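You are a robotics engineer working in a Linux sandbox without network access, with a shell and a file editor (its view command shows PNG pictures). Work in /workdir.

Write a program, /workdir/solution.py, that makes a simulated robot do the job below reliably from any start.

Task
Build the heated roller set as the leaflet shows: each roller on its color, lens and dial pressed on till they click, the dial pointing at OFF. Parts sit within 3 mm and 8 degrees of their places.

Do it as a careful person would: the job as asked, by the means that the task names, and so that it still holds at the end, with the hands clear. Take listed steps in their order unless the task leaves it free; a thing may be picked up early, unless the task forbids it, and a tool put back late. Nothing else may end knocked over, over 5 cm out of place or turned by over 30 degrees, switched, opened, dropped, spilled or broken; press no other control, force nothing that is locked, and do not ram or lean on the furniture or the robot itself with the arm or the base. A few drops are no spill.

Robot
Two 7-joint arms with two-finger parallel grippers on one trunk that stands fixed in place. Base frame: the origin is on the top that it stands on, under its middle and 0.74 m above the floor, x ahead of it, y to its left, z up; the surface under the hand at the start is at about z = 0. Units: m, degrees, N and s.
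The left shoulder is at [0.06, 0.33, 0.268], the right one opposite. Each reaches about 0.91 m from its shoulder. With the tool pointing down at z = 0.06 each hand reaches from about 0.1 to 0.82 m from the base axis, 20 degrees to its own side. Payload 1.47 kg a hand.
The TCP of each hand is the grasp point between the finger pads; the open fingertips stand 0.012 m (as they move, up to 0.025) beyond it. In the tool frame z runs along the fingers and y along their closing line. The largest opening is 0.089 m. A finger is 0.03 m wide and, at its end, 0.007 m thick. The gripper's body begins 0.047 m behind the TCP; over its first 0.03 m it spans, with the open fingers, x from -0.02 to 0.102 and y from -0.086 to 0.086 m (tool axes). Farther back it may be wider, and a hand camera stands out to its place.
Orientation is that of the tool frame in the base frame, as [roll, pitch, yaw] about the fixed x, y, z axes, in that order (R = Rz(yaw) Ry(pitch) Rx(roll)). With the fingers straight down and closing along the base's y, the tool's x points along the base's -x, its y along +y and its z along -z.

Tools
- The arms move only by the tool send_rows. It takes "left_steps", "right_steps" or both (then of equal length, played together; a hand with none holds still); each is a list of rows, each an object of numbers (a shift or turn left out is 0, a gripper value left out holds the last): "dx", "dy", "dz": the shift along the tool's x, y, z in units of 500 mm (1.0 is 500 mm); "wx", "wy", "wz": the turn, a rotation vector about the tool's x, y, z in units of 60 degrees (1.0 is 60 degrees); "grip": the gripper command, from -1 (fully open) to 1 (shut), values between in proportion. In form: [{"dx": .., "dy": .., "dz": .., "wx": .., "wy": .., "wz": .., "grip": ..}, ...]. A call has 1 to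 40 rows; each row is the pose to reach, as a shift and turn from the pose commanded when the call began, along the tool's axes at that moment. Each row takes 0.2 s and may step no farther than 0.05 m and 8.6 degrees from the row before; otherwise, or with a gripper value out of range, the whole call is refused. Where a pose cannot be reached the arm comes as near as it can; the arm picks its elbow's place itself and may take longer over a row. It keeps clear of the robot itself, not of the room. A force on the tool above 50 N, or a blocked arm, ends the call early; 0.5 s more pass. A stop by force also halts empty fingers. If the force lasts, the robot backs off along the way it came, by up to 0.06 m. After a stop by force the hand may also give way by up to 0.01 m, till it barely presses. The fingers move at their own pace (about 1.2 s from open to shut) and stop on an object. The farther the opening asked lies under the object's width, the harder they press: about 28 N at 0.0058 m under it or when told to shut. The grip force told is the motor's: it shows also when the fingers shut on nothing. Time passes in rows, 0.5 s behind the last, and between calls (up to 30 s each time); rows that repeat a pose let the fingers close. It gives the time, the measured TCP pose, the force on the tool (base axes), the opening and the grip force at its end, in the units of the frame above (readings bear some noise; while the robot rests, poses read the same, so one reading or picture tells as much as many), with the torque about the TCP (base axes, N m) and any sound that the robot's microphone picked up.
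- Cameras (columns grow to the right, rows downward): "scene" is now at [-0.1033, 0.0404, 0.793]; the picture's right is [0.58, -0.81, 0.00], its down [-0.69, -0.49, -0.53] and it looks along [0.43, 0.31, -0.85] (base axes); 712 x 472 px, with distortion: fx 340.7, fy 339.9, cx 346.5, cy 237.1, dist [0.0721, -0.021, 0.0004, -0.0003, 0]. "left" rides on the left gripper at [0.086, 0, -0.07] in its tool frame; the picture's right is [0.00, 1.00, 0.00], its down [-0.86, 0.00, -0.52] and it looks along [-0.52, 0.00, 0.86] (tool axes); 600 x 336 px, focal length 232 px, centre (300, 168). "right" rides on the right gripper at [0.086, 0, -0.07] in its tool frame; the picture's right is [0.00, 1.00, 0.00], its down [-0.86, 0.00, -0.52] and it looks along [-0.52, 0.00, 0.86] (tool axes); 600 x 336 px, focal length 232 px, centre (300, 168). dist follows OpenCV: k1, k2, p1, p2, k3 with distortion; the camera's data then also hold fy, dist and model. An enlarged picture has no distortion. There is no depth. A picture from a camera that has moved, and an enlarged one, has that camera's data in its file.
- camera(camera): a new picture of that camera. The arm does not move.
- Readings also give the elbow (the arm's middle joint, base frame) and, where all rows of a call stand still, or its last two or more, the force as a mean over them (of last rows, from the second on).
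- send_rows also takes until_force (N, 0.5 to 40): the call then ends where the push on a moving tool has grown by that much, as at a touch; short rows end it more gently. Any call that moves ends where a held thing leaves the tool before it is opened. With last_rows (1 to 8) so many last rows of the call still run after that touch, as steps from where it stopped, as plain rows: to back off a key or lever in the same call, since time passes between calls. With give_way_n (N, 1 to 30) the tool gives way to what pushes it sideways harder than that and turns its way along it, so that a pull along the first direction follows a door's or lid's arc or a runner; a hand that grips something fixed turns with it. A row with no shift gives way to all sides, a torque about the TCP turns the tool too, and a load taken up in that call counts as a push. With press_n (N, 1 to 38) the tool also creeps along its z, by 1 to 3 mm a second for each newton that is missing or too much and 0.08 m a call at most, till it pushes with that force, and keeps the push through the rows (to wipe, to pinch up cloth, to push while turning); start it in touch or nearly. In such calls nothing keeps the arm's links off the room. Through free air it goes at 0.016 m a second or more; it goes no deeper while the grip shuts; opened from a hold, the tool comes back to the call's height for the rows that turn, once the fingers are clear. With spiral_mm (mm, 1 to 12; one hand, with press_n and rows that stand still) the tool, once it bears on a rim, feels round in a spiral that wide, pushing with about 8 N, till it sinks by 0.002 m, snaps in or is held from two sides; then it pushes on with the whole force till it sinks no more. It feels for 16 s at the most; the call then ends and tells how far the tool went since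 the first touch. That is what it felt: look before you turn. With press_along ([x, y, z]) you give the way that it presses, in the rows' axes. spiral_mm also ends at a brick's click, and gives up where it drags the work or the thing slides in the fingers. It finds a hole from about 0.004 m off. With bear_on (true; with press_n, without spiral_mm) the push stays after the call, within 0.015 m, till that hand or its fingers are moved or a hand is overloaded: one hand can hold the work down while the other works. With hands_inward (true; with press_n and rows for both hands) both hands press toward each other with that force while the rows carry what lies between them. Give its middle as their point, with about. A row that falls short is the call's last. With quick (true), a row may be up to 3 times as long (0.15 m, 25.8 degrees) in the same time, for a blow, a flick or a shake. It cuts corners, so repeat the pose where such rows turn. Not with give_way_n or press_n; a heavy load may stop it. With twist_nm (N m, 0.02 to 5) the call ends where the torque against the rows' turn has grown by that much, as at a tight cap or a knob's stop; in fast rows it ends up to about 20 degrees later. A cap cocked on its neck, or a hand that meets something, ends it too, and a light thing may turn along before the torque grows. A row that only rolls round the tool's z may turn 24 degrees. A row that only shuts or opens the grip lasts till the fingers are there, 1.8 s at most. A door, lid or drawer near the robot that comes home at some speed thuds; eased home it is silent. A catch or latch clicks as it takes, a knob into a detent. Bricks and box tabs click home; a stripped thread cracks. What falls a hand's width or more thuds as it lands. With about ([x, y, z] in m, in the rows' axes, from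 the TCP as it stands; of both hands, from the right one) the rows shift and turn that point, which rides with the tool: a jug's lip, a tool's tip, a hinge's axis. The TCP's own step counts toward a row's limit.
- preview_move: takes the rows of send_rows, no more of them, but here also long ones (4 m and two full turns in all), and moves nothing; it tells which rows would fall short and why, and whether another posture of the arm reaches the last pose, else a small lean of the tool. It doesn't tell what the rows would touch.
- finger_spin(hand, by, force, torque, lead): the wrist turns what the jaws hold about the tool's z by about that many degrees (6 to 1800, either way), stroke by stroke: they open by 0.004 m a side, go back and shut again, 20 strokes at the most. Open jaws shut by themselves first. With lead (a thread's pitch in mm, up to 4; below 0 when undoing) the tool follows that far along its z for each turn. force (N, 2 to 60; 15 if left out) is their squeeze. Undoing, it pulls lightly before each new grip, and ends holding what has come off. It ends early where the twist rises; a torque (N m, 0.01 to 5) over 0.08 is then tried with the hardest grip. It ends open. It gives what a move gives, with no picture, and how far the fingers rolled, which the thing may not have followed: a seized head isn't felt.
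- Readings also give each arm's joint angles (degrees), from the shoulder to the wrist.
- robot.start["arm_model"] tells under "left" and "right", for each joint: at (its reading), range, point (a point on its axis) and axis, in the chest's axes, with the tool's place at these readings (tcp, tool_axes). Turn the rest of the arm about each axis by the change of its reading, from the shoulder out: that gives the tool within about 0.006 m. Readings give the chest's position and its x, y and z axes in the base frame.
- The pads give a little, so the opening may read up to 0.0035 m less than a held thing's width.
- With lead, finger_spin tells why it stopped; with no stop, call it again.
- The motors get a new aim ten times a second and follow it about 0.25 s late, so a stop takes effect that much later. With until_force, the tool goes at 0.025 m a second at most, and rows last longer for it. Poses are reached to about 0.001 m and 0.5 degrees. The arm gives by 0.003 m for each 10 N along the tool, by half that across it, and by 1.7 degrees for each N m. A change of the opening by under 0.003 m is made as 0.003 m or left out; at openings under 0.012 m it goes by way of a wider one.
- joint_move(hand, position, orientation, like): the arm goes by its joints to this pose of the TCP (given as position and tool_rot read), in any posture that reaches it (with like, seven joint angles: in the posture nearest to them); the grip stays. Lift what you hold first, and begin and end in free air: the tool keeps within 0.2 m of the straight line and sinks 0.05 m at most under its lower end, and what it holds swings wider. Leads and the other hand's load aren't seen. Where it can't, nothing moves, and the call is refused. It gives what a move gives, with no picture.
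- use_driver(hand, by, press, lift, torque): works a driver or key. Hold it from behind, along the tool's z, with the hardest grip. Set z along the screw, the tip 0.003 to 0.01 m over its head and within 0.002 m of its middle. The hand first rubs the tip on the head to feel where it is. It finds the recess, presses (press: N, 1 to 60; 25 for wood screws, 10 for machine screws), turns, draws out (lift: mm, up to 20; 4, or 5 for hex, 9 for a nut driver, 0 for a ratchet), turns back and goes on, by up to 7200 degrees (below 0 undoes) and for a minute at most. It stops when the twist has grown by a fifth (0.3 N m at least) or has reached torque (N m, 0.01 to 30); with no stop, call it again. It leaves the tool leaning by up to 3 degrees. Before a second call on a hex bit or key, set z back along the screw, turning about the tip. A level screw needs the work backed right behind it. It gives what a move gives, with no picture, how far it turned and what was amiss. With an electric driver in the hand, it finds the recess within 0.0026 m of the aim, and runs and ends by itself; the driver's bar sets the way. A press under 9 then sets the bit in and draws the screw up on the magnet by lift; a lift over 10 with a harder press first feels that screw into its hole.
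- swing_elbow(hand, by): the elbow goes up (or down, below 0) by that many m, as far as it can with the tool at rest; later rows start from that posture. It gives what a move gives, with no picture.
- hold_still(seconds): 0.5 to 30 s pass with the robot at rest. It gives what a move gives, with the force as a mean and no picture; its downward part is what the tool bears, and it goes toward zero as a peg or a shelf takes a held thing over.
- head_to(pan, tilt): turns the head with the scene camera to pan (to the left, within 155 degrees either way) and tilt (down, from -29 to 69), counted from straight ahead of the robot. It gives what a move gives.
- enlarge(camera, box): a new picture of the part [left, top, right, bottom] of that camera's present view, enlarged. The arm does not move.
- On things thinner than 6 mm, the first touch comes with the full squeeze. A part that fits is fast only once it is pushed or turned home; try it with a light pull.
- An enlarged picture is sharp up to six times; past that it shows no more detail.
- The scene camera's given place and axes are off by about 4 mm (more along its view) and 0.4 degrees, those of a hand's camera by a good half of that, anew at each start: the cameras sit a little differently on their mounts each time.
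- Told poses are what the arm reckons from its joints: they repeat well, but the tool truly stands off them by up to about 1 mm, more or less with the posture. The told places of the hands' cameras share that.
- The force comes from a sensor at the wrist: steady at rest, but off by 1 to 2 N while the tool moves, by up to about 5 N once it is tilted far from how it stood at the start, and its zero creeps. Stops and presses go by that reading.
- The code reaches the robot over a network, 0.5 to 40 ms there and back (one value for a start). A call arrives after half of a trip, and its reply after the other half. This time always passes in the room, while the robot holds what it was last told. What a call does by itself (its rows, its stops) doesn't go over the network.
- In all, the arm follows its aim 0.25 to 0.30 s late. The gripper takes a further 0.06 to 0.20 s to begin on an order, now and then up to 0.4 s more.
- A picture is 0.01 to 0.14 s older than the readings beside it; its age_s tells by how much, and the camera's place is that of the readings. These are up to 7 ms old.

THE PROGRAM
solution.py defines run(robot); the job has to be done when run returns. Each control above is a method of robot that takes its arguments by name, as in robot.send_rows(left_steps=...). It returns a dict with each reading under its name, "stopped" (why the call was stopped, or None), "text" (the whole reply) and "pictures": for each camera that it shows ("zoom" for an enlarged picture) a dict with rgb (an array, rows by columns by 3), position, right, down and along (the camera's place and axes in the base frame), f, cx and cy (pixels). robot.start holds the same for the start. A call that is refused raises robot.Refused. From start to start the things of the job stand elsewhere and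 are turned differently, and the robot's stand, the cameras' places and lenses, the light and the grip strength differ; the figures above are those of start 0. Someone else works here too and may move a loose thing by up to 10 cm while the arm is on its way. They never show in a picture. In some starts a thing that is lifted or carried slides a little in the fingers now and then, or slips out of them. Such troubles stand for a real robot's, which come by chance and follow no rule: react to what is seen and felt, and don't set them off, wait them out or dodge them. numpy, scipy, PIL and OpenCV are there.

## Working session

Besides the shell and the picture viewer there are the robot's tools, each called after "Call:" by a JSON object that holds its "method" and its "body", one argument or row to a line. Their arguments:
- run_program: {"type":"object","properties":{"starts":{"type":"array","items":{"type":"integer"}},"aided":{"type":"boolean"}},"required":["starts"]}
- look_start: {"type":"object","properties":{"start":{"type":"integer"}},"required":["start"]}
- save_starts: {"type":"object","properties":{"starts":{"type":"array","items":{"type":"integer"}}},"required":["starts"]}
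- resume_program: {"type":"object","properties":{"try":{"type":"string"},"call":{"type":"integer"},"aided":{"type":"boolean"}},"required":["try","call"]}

Start 0 reads:
t: 0.0
left_position: [0.4336, 0.4025, 0.3533]
left_tool_rot: [180.0, 0.0, 179.9]
left_force: [0.0, 0.0, 0.0]
left_torque: [0.0, 0.0, 0.0]
left_opening: 0.0889
left_grasp_force: 0.1
left_joint angles: [-48.0, -22.2, 29.6, 115.1, 10.8, 84.6, 158.6]
left_elbow: [0.033, 0.262, 0.5571]
right_position: [0.3904, 0.0305, 0.3544]
right_tool_rot: [180.0, 0.0, -179.9]
right_force: [0.0, 0.0, 0.0]
right_torque: [0.0, 0.0, 0.0]
right_opening: 0.0889
right_grasp_force: 0.1
right_joint angles: [43.3, 2.3, 4.3, 93.5, -0.2, 84.2, -132.4]
right_elbow: [0.1039, -0.2831, 0.5589]
chest position: [-0.0001, -0.0002, 0.2681]
chest axes: [[1.0, 0.0004, 0.0], [-0.0004, 1.0, 0.0], [0.0, 0.0, 1.0]]
head pan, tilt: [35.5, 57.9]
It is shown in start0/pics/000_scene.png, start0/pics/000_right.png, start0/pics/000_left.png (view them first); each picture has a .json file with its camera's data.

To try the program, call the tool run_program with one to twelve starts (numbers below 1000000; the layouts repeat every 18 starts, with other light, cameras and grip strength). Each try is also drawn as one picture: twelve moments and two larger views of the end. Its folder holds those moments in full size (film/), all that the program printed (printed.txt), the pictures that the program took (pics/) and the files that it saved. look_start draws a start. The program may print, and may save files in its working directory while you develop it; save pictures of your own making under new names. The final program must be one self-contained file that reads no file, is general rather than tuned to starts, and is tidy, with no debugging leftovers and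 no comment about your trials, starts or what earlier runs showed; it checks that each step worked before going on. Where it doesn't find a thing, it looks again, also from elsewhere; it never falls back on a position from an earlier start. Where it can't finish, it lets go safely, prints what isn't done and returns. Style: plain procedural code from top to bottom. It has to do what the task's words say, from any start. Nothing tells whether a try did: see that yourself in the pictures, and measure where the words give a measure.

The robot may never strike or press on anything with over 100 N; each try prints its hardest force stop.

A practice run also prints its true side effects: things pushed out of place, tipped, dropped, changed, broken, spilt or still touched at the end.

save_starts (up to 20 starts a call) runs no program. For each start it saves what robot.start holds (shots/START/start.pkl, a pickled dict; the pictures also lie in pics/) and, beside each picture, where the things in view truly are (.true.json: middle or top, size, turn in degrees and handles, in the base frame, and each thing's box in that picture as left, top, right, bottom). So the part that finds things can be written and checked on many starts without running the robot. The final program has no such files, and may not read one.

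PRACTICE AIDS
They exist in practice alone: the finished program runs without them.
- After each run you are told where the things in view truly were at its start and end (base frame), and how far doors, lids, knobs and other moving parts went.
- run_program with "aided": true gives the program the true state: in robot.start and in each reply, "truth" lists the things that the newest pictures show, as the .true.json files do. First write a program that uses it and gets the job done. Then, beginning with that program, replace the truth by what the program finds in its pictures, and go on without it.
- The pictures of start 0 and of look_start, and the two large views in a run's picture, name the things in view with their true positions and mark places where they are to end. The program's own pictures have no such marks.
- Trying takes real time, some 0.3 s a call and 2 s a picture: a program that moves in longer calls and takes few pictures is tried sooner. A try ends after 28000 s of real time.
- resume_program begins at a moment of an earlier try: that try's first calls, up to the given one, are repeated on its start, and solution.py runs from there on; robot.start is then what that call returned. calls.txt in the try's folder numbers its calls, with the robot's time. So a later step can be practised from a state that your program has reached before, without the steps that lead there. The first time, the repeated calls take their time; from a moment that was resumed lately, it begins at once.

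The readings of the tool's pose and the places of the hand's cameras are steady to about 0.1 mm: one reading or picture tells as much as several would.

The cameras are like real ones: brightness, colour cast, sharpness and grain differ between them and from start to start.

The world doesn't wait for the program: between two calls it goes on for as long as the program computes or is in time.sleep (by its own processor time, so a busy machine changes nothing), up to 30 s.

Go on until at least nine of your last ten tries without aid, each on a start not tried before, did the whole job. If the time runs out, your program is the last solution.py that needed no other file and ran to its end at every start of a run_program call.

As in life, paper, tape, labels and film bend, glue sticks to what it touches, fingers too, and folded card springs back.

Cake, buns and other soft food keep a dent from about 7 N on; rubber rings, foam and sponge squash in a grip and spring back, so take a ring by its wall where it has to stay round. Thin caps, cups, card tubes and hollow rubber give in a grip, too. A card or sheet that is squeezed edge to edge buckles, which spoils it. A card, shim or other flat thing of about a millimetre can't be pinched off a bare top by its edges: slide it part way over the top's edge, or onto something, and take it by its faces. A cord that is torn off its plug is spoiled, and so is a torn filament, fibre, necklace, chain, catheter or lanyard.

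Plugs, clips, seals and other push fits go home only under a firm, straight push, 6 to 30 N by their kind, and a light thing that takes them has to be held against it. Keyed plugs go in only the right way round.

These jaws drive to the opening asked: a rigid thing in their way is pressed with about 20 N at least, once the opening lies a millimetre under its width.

```bash
cd /workdir; ls -laR . | head -50; cat start0/pics/*.json; nproc; free -g; python3 -c "import cv2, scipy, numpy; print(cv2.__version__, scipy.__version__, numpy.__version__)"; python3 --version
```

```text
.:
total 16
drwxr-xr-x  4 agent agent 4096 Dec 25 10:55 .
drwxr-xr-x 22 root  root  4096 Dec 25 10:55 ..
drwxr-xr-x  2 agent agent 4096 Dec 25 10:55 pics
drwxr-xr-x  3 agent agent 4096 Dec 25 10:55 start0

./pics:
total 8
drwxr-xr-x 2 agent agent 4096 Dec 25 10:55 .
drwxr-xr-x 4 agent agent 4096 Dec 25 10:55 ..

./start0:
total 12
drwxr-xr-x 3 agent agent 4096 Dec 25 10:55 .
drwxr-xr-x 4 agent agent 4096 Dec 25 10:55 ..
drwxr-xr-x 2 agent agent 4096 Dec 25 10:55 pics

./start0/pics:
total 1044
drwxr-xr-x 2 agent agent   4096 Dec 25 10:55 .
drwxr-xr-x 3 agent agent   4096 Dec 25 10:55 ..
-rw-r--r-- 1 agent agent    189 Jan  1  1970 000_left.json
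-rw-r--r-- 1 agent agent 319837 Jan  1  1970 000_left.png
-rw-r--r-- 1 agent agent    195 Jan  1  1970 000_right.json
-rw-r--r-- 1 agent agent 291300 Jan  1  1970 000_right.png
-rw-r--r-- 1 agent agent    276 Jan  1  1970 000_scene.json
-rw-r--r-- 1 agent agent 429012 Jan  1  1970 000_scene.png
{"position": [0.3472, 0.4031, 0.4233], "right": [0.0015, 1.0, 0.0009], "down": [0.856, -0.0017, 0.517], "along": [0.517, -0.0, -0.856], "f": 232.3, "cx": 300.0, "cy": 168.0, "age_s": 0.038}{"position": [0.3045, 0.0302, 0.4246], "right": [-0.0011, 1.0, 0.0007], "down": [0.8558, 0.0005, 0.5173], "along": [0.5173, 0.0012, -0.8558], "f": 232.3, "cx": 300.0, "cy": 168.0, "age_s": 0.039}{"position": [-0.1033, 0.0404, 0.793], "right": [0.5811, -0.8138, 0.0], "down": [-0.6895, -0.4923, -0.5313], "along": [0.4324, 0.3087, -0.8472], "f": 340.7, "cx": 346.5, "cy": 237.1, "fy": 339.9, "dist": [0.0721, -0.021, 0.0004, -0.0003, 0], "model": "radial", "age_s": 0.048}2
               total        used        free      shared  buff/cache   available
Mem:               3           0           3           0           0           3
Swap:              0           0           0
4.12.0 1.16.1 2.3.5
Python 3.13.15
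```

View /workdir/start0/pics/000_scene.png

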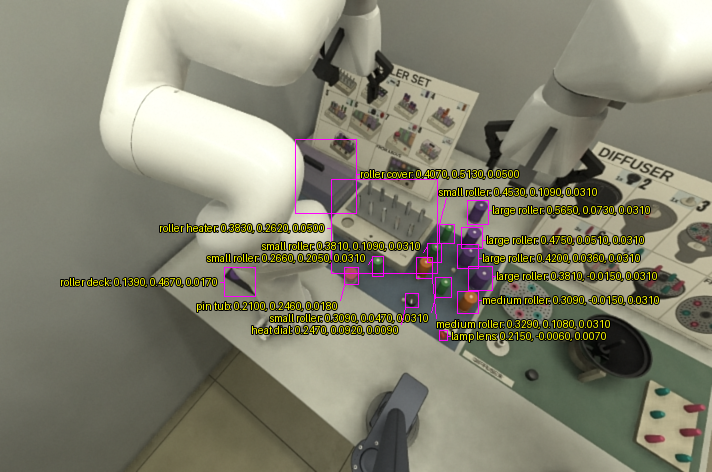

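View /workdir/start0/pics/000_right.png

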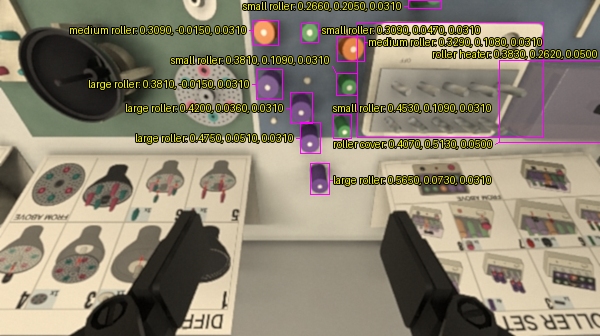

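View /workdir/start0/pics/000_left.png

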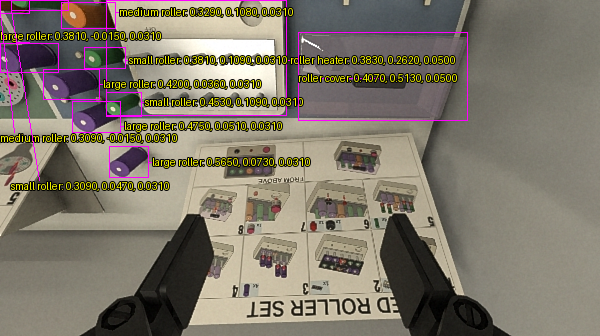

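Call:
{"method": "save_starts", "body": {
  "starts": [0,1,2,3,4,5,6,7,8,9,10,11,12,13,14,15,16,17]
}}

```text
shots/0: start.pkl, pics/000_scene.true.json, pics/000_right.true.json, pics/000_left.true.json
shots/1: start.pkl, pics/000_scene.true.json, pics/000_right.true.json, pics/000_left.true.json
shots/2: start.pkl, pics/000_scene.true.json, pics/000_right.true.json, pics/000_left.true.json
shots/3: start.pkl, pics/000_scene.true.json, pics/000_right.true.json, pics/000_left.true.json
shots/4: start.pkl, pics/000_scene.true.json, pics/000_right.true.json, pics/000_left.true.json
shots/5: start.pkl, pics/000_scene.true.json, pics/000_right.true.json, pics/000_left.true.json
shots/6: start.pkl, pics/000_scene.true.json, pics/000_right.true.json, pics/000_left.true.json
shots/7: start.pkl, pics/000_scene.true.json, pics/000_right.true.json, pics/000_left.true.json
shots/8: start.pkl, pics/000_scene.true.json, pics/000_right.true.json, pics/000_left.true.json
shots/9: start.pkl, pics/000_scene.true.json, pics/000_right.true.json, pics/000_left.true.json
shots/10: start.pkl, pics/000_scene.true.json, pics/000_right.true.json, pics/000_left.true.json
shots/11: start.pkl, pics/000_scene.true.json, pics/000_right.true.json, pics/000_left.true.json
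shots/12: start.pkl, pics/000_scene.true.json, pics/000_right.true.json, pics/000_left.true.json
shots/13: start.pkl, pics/000_scene.true.json, pics/000_right.true.json, pics/000_left.true.json
shots/14: start.pkl, pics/000_scene.true.json, pics/000_right.true.json, pics/000_left.true.json
shots/15: start.pkl, pics/000_scene.true.json, pics/000_right.true.json, pics/000_left.true.json
shots/16: start.pkl, pics/000_scene.true.json, pics/000_right.true.json, pics/000_left.true.json
shots/17: start.pkl, pics/000_scene.true.json, pics/000_right.true.json, pics/000_left.true.json
```

Call:
{"method": "look_start", "body": {
  "start": 1
}}

```text
t: 0.0
left_position: [0.386, 0.413, 0.328]
left_tool_rot: [180.0, 0.0, 180.0]
left_force: [0.0, 0.0, 0.0]
left_torque: [0.0, 0.0, 0.0]
left_opening: 0.0888
left_grasp_force: 0.1
left_joint angles: [-36.7, -29.3, 17.2, 126.6, 8.4, 81.8, 157.2]
left_elbow: [-0.0109, 0.258, 0.5478]
right_position: [0.4628, 0.008, 0.3613]
right_tool_rot: [-179.9, 0.2, -180.0]
right_force: [0.0, 0.0, 0.0]
right_torque: [0.0, 0.0, 0.0]
right_opening: 0.0888
right_grasp_force: 0.1
right_joint angles: [35.3, 10.2, 5.5, 82.6, -1.2, 87.2, -139.2]
right_elbow: [0.1421, -0.2661, 0.5472]
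chest position: [0.0001, 0.0, 0.2681]
chest axes: [[1.0, 0.0004, 0.0], [-0.0004, 1.0, 0.0], [0.0, 0.0, 1.0]]
head pan, tilt: [39.6, 56.5]
pictures: runs/002_start1/pics/000_scene.png, runs/002_start1/pics/000_right.png, runs/002_start1/pics/000_left.png
```

```bash
cd /workdir; ls -R shots/0 runs; cat shots/0/pics/000_scene.true.json; echo; cat shots/0/pics/000_right.true.json; python3 -c "
import pickle
d=pickle.load(open('shots/0/start.pkl','rb'))
for k,v in d.items():
    if k!='pictures': print(k,repr(v))
for k,v in d['pictures'].items(): print(k,{a:(b if a!='rgb' else b.shape) for a,b in v.items()})
"
```

```text
runs:
002_start1

runs/002_start1:
pics

runs/002_start1/pics:
000_left.json
000_left.png
000_right.json
000_right.png
000_scene.json
000_scene.png

shots/0:
pics
start.pkl

shots/0/pics:
000_left.json
000_left.png
000_left.true.json
000_right.json
000_right.png
000_right.true.json
000_scene.json
000_scene.png
000_scene.true.json
{"time_s": 0.0, "things": [{"name": "roller heater", "centre": [0.383, 0.262, 0.05], "size": [0.236, 0.172, 0.1], "yaw": -90.0, "tilt": 0, "foot_top_z": [0.0, 0.1], "box": [331, 179, 437, 273]}, {"name": "roller deck", "centre": [0.139, 0.467, 0.017], "size": [0.212, 0.104, 0.026], "yaw": -176.0, "tilt": 2, "foot_top_z": [0.0, 0.034], "box": [224, 267, 255, 296]}, {"name": "large roller", "centre": [0.381, -0.015, 0.031], "size": [0.035, 0.035, 0.062], "yaw": -90.0, "tilt": 0, "foot_top_z": [0.0, 0.062], "box": [468, 266, 492, 290]}, {"name": "large roller", "centre": [0.565, 0.073, 0.031], "size": [0.035, 0.035, 0.062], "yaw": -96.0, "tilt": 0, "foot_top_z": [0.0, 0.062], "box": [467, 200, 488, 224]}, {"name": "medium roller", "centre": [0.309, -0.015, 0.031], "size": [0.029, 0.029, 0.062], "yaw": -90.0, "tilt": 0, "foot_top_z":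 [0.0, 0.062], "box": [457, 291, 478, 313]}, {"name": "small roller", "centre": [0.453, 0.109, 0.031], "size": [0.023, 0.023, 0.062], "yaw": -90.0, "tilt": 0, "foot_top_z": [0.0, 0.062], "box": [439, 224, 454, 243]}, {"name": "small roller", "centre": [0.309, 0.047, 0.031], "size": [0.023, 0.023, 0.062], "yaw": -90.0, "tilt": 0, "foot_top_z": [0.0, 0.062], "box": [435, 277, 451, 297]}, {"name": "small roller", "centre": [0.381, 0.109, 0.031], "size": [0.023, 0.023, 0.062], "yaw": -90.0, "tilt": 0, "foot_top_z": [0.0, 0.062], "box": [427, 243, 441, 262]}, {"name": "small roller", "centre": [0.266, 0.205, 0.031], "size": [0.023, 0.023, 0.062], "yaw": -64.0, "tilt": 0, "foot_top_z": [0.0, 0.062], "box": [372, 256, 383, 276]}, {"name": "medium roller", "centre": [0.329, 0.108, 0.031], "size": [0.029, 0.029, 0.062], "yaw": 94.0, "tilt": 0, "foot_top_z": [0.0, 0.062], "box": [416, 257, 432, 278]}, {"name": "large roller", "centre": [0.475, 0.051, 0.031], "size": [0.035, 0.035, 0.062], "yaw": -87.0, "tilt": 0, "foot_top_z": [0.0, 0.062], "box": [461, 227, 482, 248]}, {"name": "large roller", "centre": [0.42, 0.036, 0.031], "size": [0.035, 0.035, 0.062], "yaw": -89.0, "tilt": 0, "foot_top_z": [0.0, 0.062], "box": [457, 244, 478, 268]}, {"name": "pin tub", "centre": [0.21, 0.246, 0.018], "size": [0.033, 0.033, 0.035], "yaw": 66.0, "tilt": 0, "foot_top_z": [0.0, 0.035], "box": [344, 267, 358, 284]}, {"name": "roller cover", "centre": [0.407, 0.513, 0.05], "size": [0.22, 0.112, 0.099], "yaw": -92.0, "tilt": 0, "foot_top_z": [0.0, 0.099], "box": [295, 139, 356, 213]}, {"name": "heat dial", "centre": [0.247, 0.092, 0.009], "size": [0.028, 0.028, 0.017], "yaw": 108.0, "tilt": 0, "foot_top_z": [0.0, 0.017], "box": [405, 293, 418, 307]}, {"name": "lamp lens", "centre": [0.215, -0.006, 0.007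], "size": [0.014, 0.014, 0.02], "yaw": 56.0, "tilt": 90, "foot_top_z": [0.0, 0.014], "box": [439, 330, 447, 340]}]}
{"time_s": 0.0, "things": [{"name": "roller heater", "centre": [0.383, 0.262, 0.05], "size": [0.236, 0.172, 0.1], "yaw": -90.0, "tilt": 0, "foot_top_z": [0.0, 0.1], "box": [357, 22, 543, 137]}, {"name": "roller deck", "centre": [0.139, 0.467, 0.017], "size": [0.212, 0.104, 0.026], "yaw": -176.0, "tilt": 2, "foot_top_z": [0.0, 0.034]}, {"name": "large roller", "centre": [0.381, -0.015, 0.031], "size": [0.035, 0.035, 0.062], "yaw": -90.0, "tilt": 0, "foot_top_z": [0.0, 0.062], "box": [256, 69, 282, 99]}, {"name": "large roller", "centre": [0.565, 0.073, 0.031], "size": [0.035, 0.035, 0.062], "yaw": -96.0, "tilt": 0, "foot_top_z": [0.0, 0.062], "box": [310, 163, 329, 194]}, {"name": "medium roller", "centre": [0.309, -0.015, 0.031], "size": [0.029, 0.029, 0.062], "yaw": -90.0, "tilt": 0, "foot_top_z": [0.0, 0.062], "box": [253, 20, 278, 45]}, {"name": "small roller", "centre": [0.453, 0.109, 0.031], "size": [0.023, 0.023, 0.062], "yaw": -90.0, "tilt": 0, "foot_top_z": [0.0, 0.062], "box": [333, 114, 351, 138]}, {"name": "small roller", "centre": [0.309, 0.047, 0.031], "size": [0.023, 0.023, 0.062], "yaw": -90.0, "tilt": 0, "foot_top_z": [0.0, 0.062], "box": [301, 23, 318, 42]}, {"name": "small roller", "centre": [0.381, 0.109, 0.031], "size": [0.023, 0.023, 0.062], "yaw": -90.0, "tilt": 0, "foot_top_z": [0.0, 0.062], "box": [336, 73, 357, 95]}, {"name": "small roller", "centre": [0.266, 0.205, 0.031], "size": [0.023, 0.023, 0.062], "yaw": -64.0, "tilt": 0, "foot_top_z": [0.0, 0.062], "box": [408, 0, 441, 8]}, {"name": "medium roller", "centre": [0.329, 0.108, 0.031], "size": [0.029, 0.029, 0.062], "yaw": 94.0, "tilt": 0, "foot_top_z": [0.0, 0.062], "box": [337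, 36, 364, 61]}, {"name": "large roller", "centre": [0.475, 0.051, 0.031], "size": [0.035, 0.035, 0.062], "yaw": -87.0, "tilt": 0, "foot_top_z": [0.0, 0.062], "box": [300, 122, 320, 153]}, {"name": "large roller", "centre": [0.42, 0.036, 0.031], "size": [0.035, 0.035, 0.062], "yaw": -89.0, "tilt": 0, "foot_top_z": [0.0, 0.062], "box": [290, 92, 312, 123]}, {"name": "pin tub", "centre": [0.21, 0.246, 0.018], "size": [0.033, 0.033, 0.035], "yaw": 66.0, "tilt": 0, "foot_top_z": [0.0, 0.035]}, {"name": "roller cover", "centre": [0.407, 0.513, 0.05], "size": [0.22, 0.112, 0.099], "yaw": -92.0, "tilt": 0, "foot_top_z": [0.0, 0.099], "box": [499, 60, 600, 142]}, {"name": "heat dial", "centre": [0.247, 0.092, 0.009], "size": [0.028, 0.028, 0.017], "yaw": 108.0, "tilt": 0, "foot_top_z": [0.0, 0.017]}, {"name": "lamp lens", "centre": [0.215, -0.006, 0.007], "size": [0.014, 0.014, 0.02], "yaw": 56.0, "tilt": 90, "foot_top_z": [0.0, 0.014]}]}stopped None
text 't: 0.0\nleft_position: [0.4336, 0.4025, 0.3533]\nleft_tool_rot: [180.0, 0.0, 179.9]\nleft_force: [0.0, 0.0, 0.0]\nleft_torque: [0.0, 0.0, 0.0]\nleft_opening: 0.0889\nleft_grasp_force: 0.1\nleft_joint angles: [-48.0, -22.2, 29.6, 115.1, 10.8, 84.6, 158.6]\nleft_elbow: [0.033, 0.262, 0.5571]\nright_position: [0.3904, 0.0305, 0.3544]\nright_tool_rot: [180.0, 0.0, -179.9]\nright_force: [0.0, 0.0, 0.0]\nright_torque: [0.0, 0.0, 0.0]\nright_opening: 0.0889\nright_grasp_force: 0.1\nright_joint angles: [43.3, 2.3, 4.3, 93.5, -0.2, 84.2, -132.4]\nright_elbow: [0.1039, -0.2831, 0.5589]\nchest position: [-0.0001, -0.0002, 0.2681]\nchest axes: [[1.0, 0.0004, 0.0], [-0.0004, 1.0, 0.0], [0.0, 0.0, 1.0]]\nhead pan, tilt: [35.5, 57.9]'
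t 0.0
left_position [0.4336, 0.4025, 0.3533]
left_tool_rot [180.0, 0.0, 179.9]
left_force [0.0, 0.0, 0.0]
left_torque [0.0, 0.0, 0.0]
left_opening 0.0889
left_grasp_force 0.1
left_joint angles [-48.0, -22.2, 29.6, 115.1, 10.8, 84.6, 158.6]
left_elbow [0.033, 0.262, 0.5571]
right_position [0.3904, 0.0305, 0.3544]
right_tool_rot [180.0, 0.0, -179.9]
right_force [0.0, 0.0, 0.0]
right_torque [0.0, 0.0, 0.0]
right_opening 0.0889
right_grasp_force 0.1
right_joint angles [43.3, 2.3, 4.3, 93.5, -0.2, 84.2, -132.4]
right_elbow [0.1039, -0.2831, 0.5589]
chest position [-0.0001, -0.0002, 0.2681]
chest axes [[1.0, 0.0004, 0.0], [-0.0004, 1.0, 0.0], [0.0, 0.0, 1.0]]
head pan, tilt [35.5, 57.9]
arm_model {'left': {'at': [-48.05, -22.25, 29.63, 115.07, 10.81, 84.6, 158.59], 'range': [[-175.0, 175.0], [-116.0, 118.0], [-175.0, 175.0], [-3.0, 181.0], [-175.0, 175.0], [-95.0, 178.0], [-175.0, 175.0]], 'point': [[0.06, 0.33, 0.0], [0.06, 0.33, 0.0], [-0.0142, 0.2475, 0.2712], [0.0334, 0.2616, 0.2885], [0.363, 0.3746, 0.3321], [0.363, 0.3746, 0.3321], [0.4338, 0.4022, 0.2351]], 'axis': [[0.0, 0.0, -1.0], [-0.7437, 0.6685, 0.0], [0.2531, 0.2816, -0.9256], [-0.3406, 0.9214, 0.1872], [-0.9274, -0.362, 0.094], [-0.3635, 0.9316, 0.0004], [0.0001, -0.0004, 1.0]], 'slides': [False, False, False, False, False, False, False], 'tcp': [0.4338, 0.4023, 0.0853], 'tool_axes': [[-1.0, 0.0016, 0.0001], [0.0016, 1.0, 0.0004], [-0.0001, 0.0004, -1.0]]}, 'right': {'at': [43.25, 2.33, 4.34, 93.5, -0.17, 84.17, -132.44], 'range': [[-175.0, 175.0], [-116.0, 118.0], [-175.0, 175.0], [-3.0, 181.0], [-175.0, 175.0], [-95.0, 178.0], [-175.0, 175.0]], 'point': [[0.06, -0.33, 0.0], [0.06, -0.33, 0.0], [0.0687, -0.3218, 0.2928], [0.104, -0.2831, 0.2907], [0.3392, -0.0258, 0.333], [0.3392, -0.0258, 0.333], [0.3905, 0.0303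, 0.236]], 'axis': [[0.0, 0.0, 1.0], [-0.6852, 0.7283, 0.0], [0.0296, 0.0278, 0.9992], [-0.7384, 0.6744, 0.0031], [0.6707, 0.7348, -0.1014], [-0.7386, 0.6742, 0.0002], [0.0, 0.0002, -1.0]], 'slides': [False, False, False, False, False, False, False], 'tcp': [0.3905, 0.0304, 0.0863], 'tool_axes': [[-1.0, -0.0009, 0.0], [-0.0009, 1.0, 0.0002], [0.0, 0.0002, -1.0]]}}
scene {'position': array([-0.1033,  0.0404,  0.793 ]), 'right': array([ 0.5811, -0.8138,  0.    ]), 'down': array([-0.6895, -0.4923, -0.5313]), 'along': array([ 0.4324,  0.3087, -0.8472]), 'f': 340.7, 'cx': 346.5, 'cy': 237.1, 'fy': 339.9, 'dist': array([ 0.0721, -0.021 ,  0.0004, -0.0003,  0.    ]), 'model': 'radial', 'age_s': 0.048, 'rgb': (472, 712, 3)}
right {'position': array([0.3045, 0.0302, 0.4246]), 'right': array([-1.1e-03,  1.0e+00,  7.0e-04]), 'down': array([8.558e-01, 5.000e-04, 5.173e-01]), 'along': array([ 0.5173,  0.0012, -0.8558]), 'f': 232.3, 'cx': 300.0, 'cy': 168.0, 'age_s': 0.039, 'rgb': (336, 600, 3)}
left {'position': array([0.3472, 0.4031, 0.4233]), 'right': array([1.5e-03, 1.0e+00, 9.0e-04]), 'down': array([ 0.856 , -0.0017,  0.517 ]), 'along': array([ 0.517, -0.   , -0.856]), 'f': 232.3, 'cx': 300.0, 'cy': 168.0, 'age_s': 0.038, 'rgb': (336, 600, 3)}
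```

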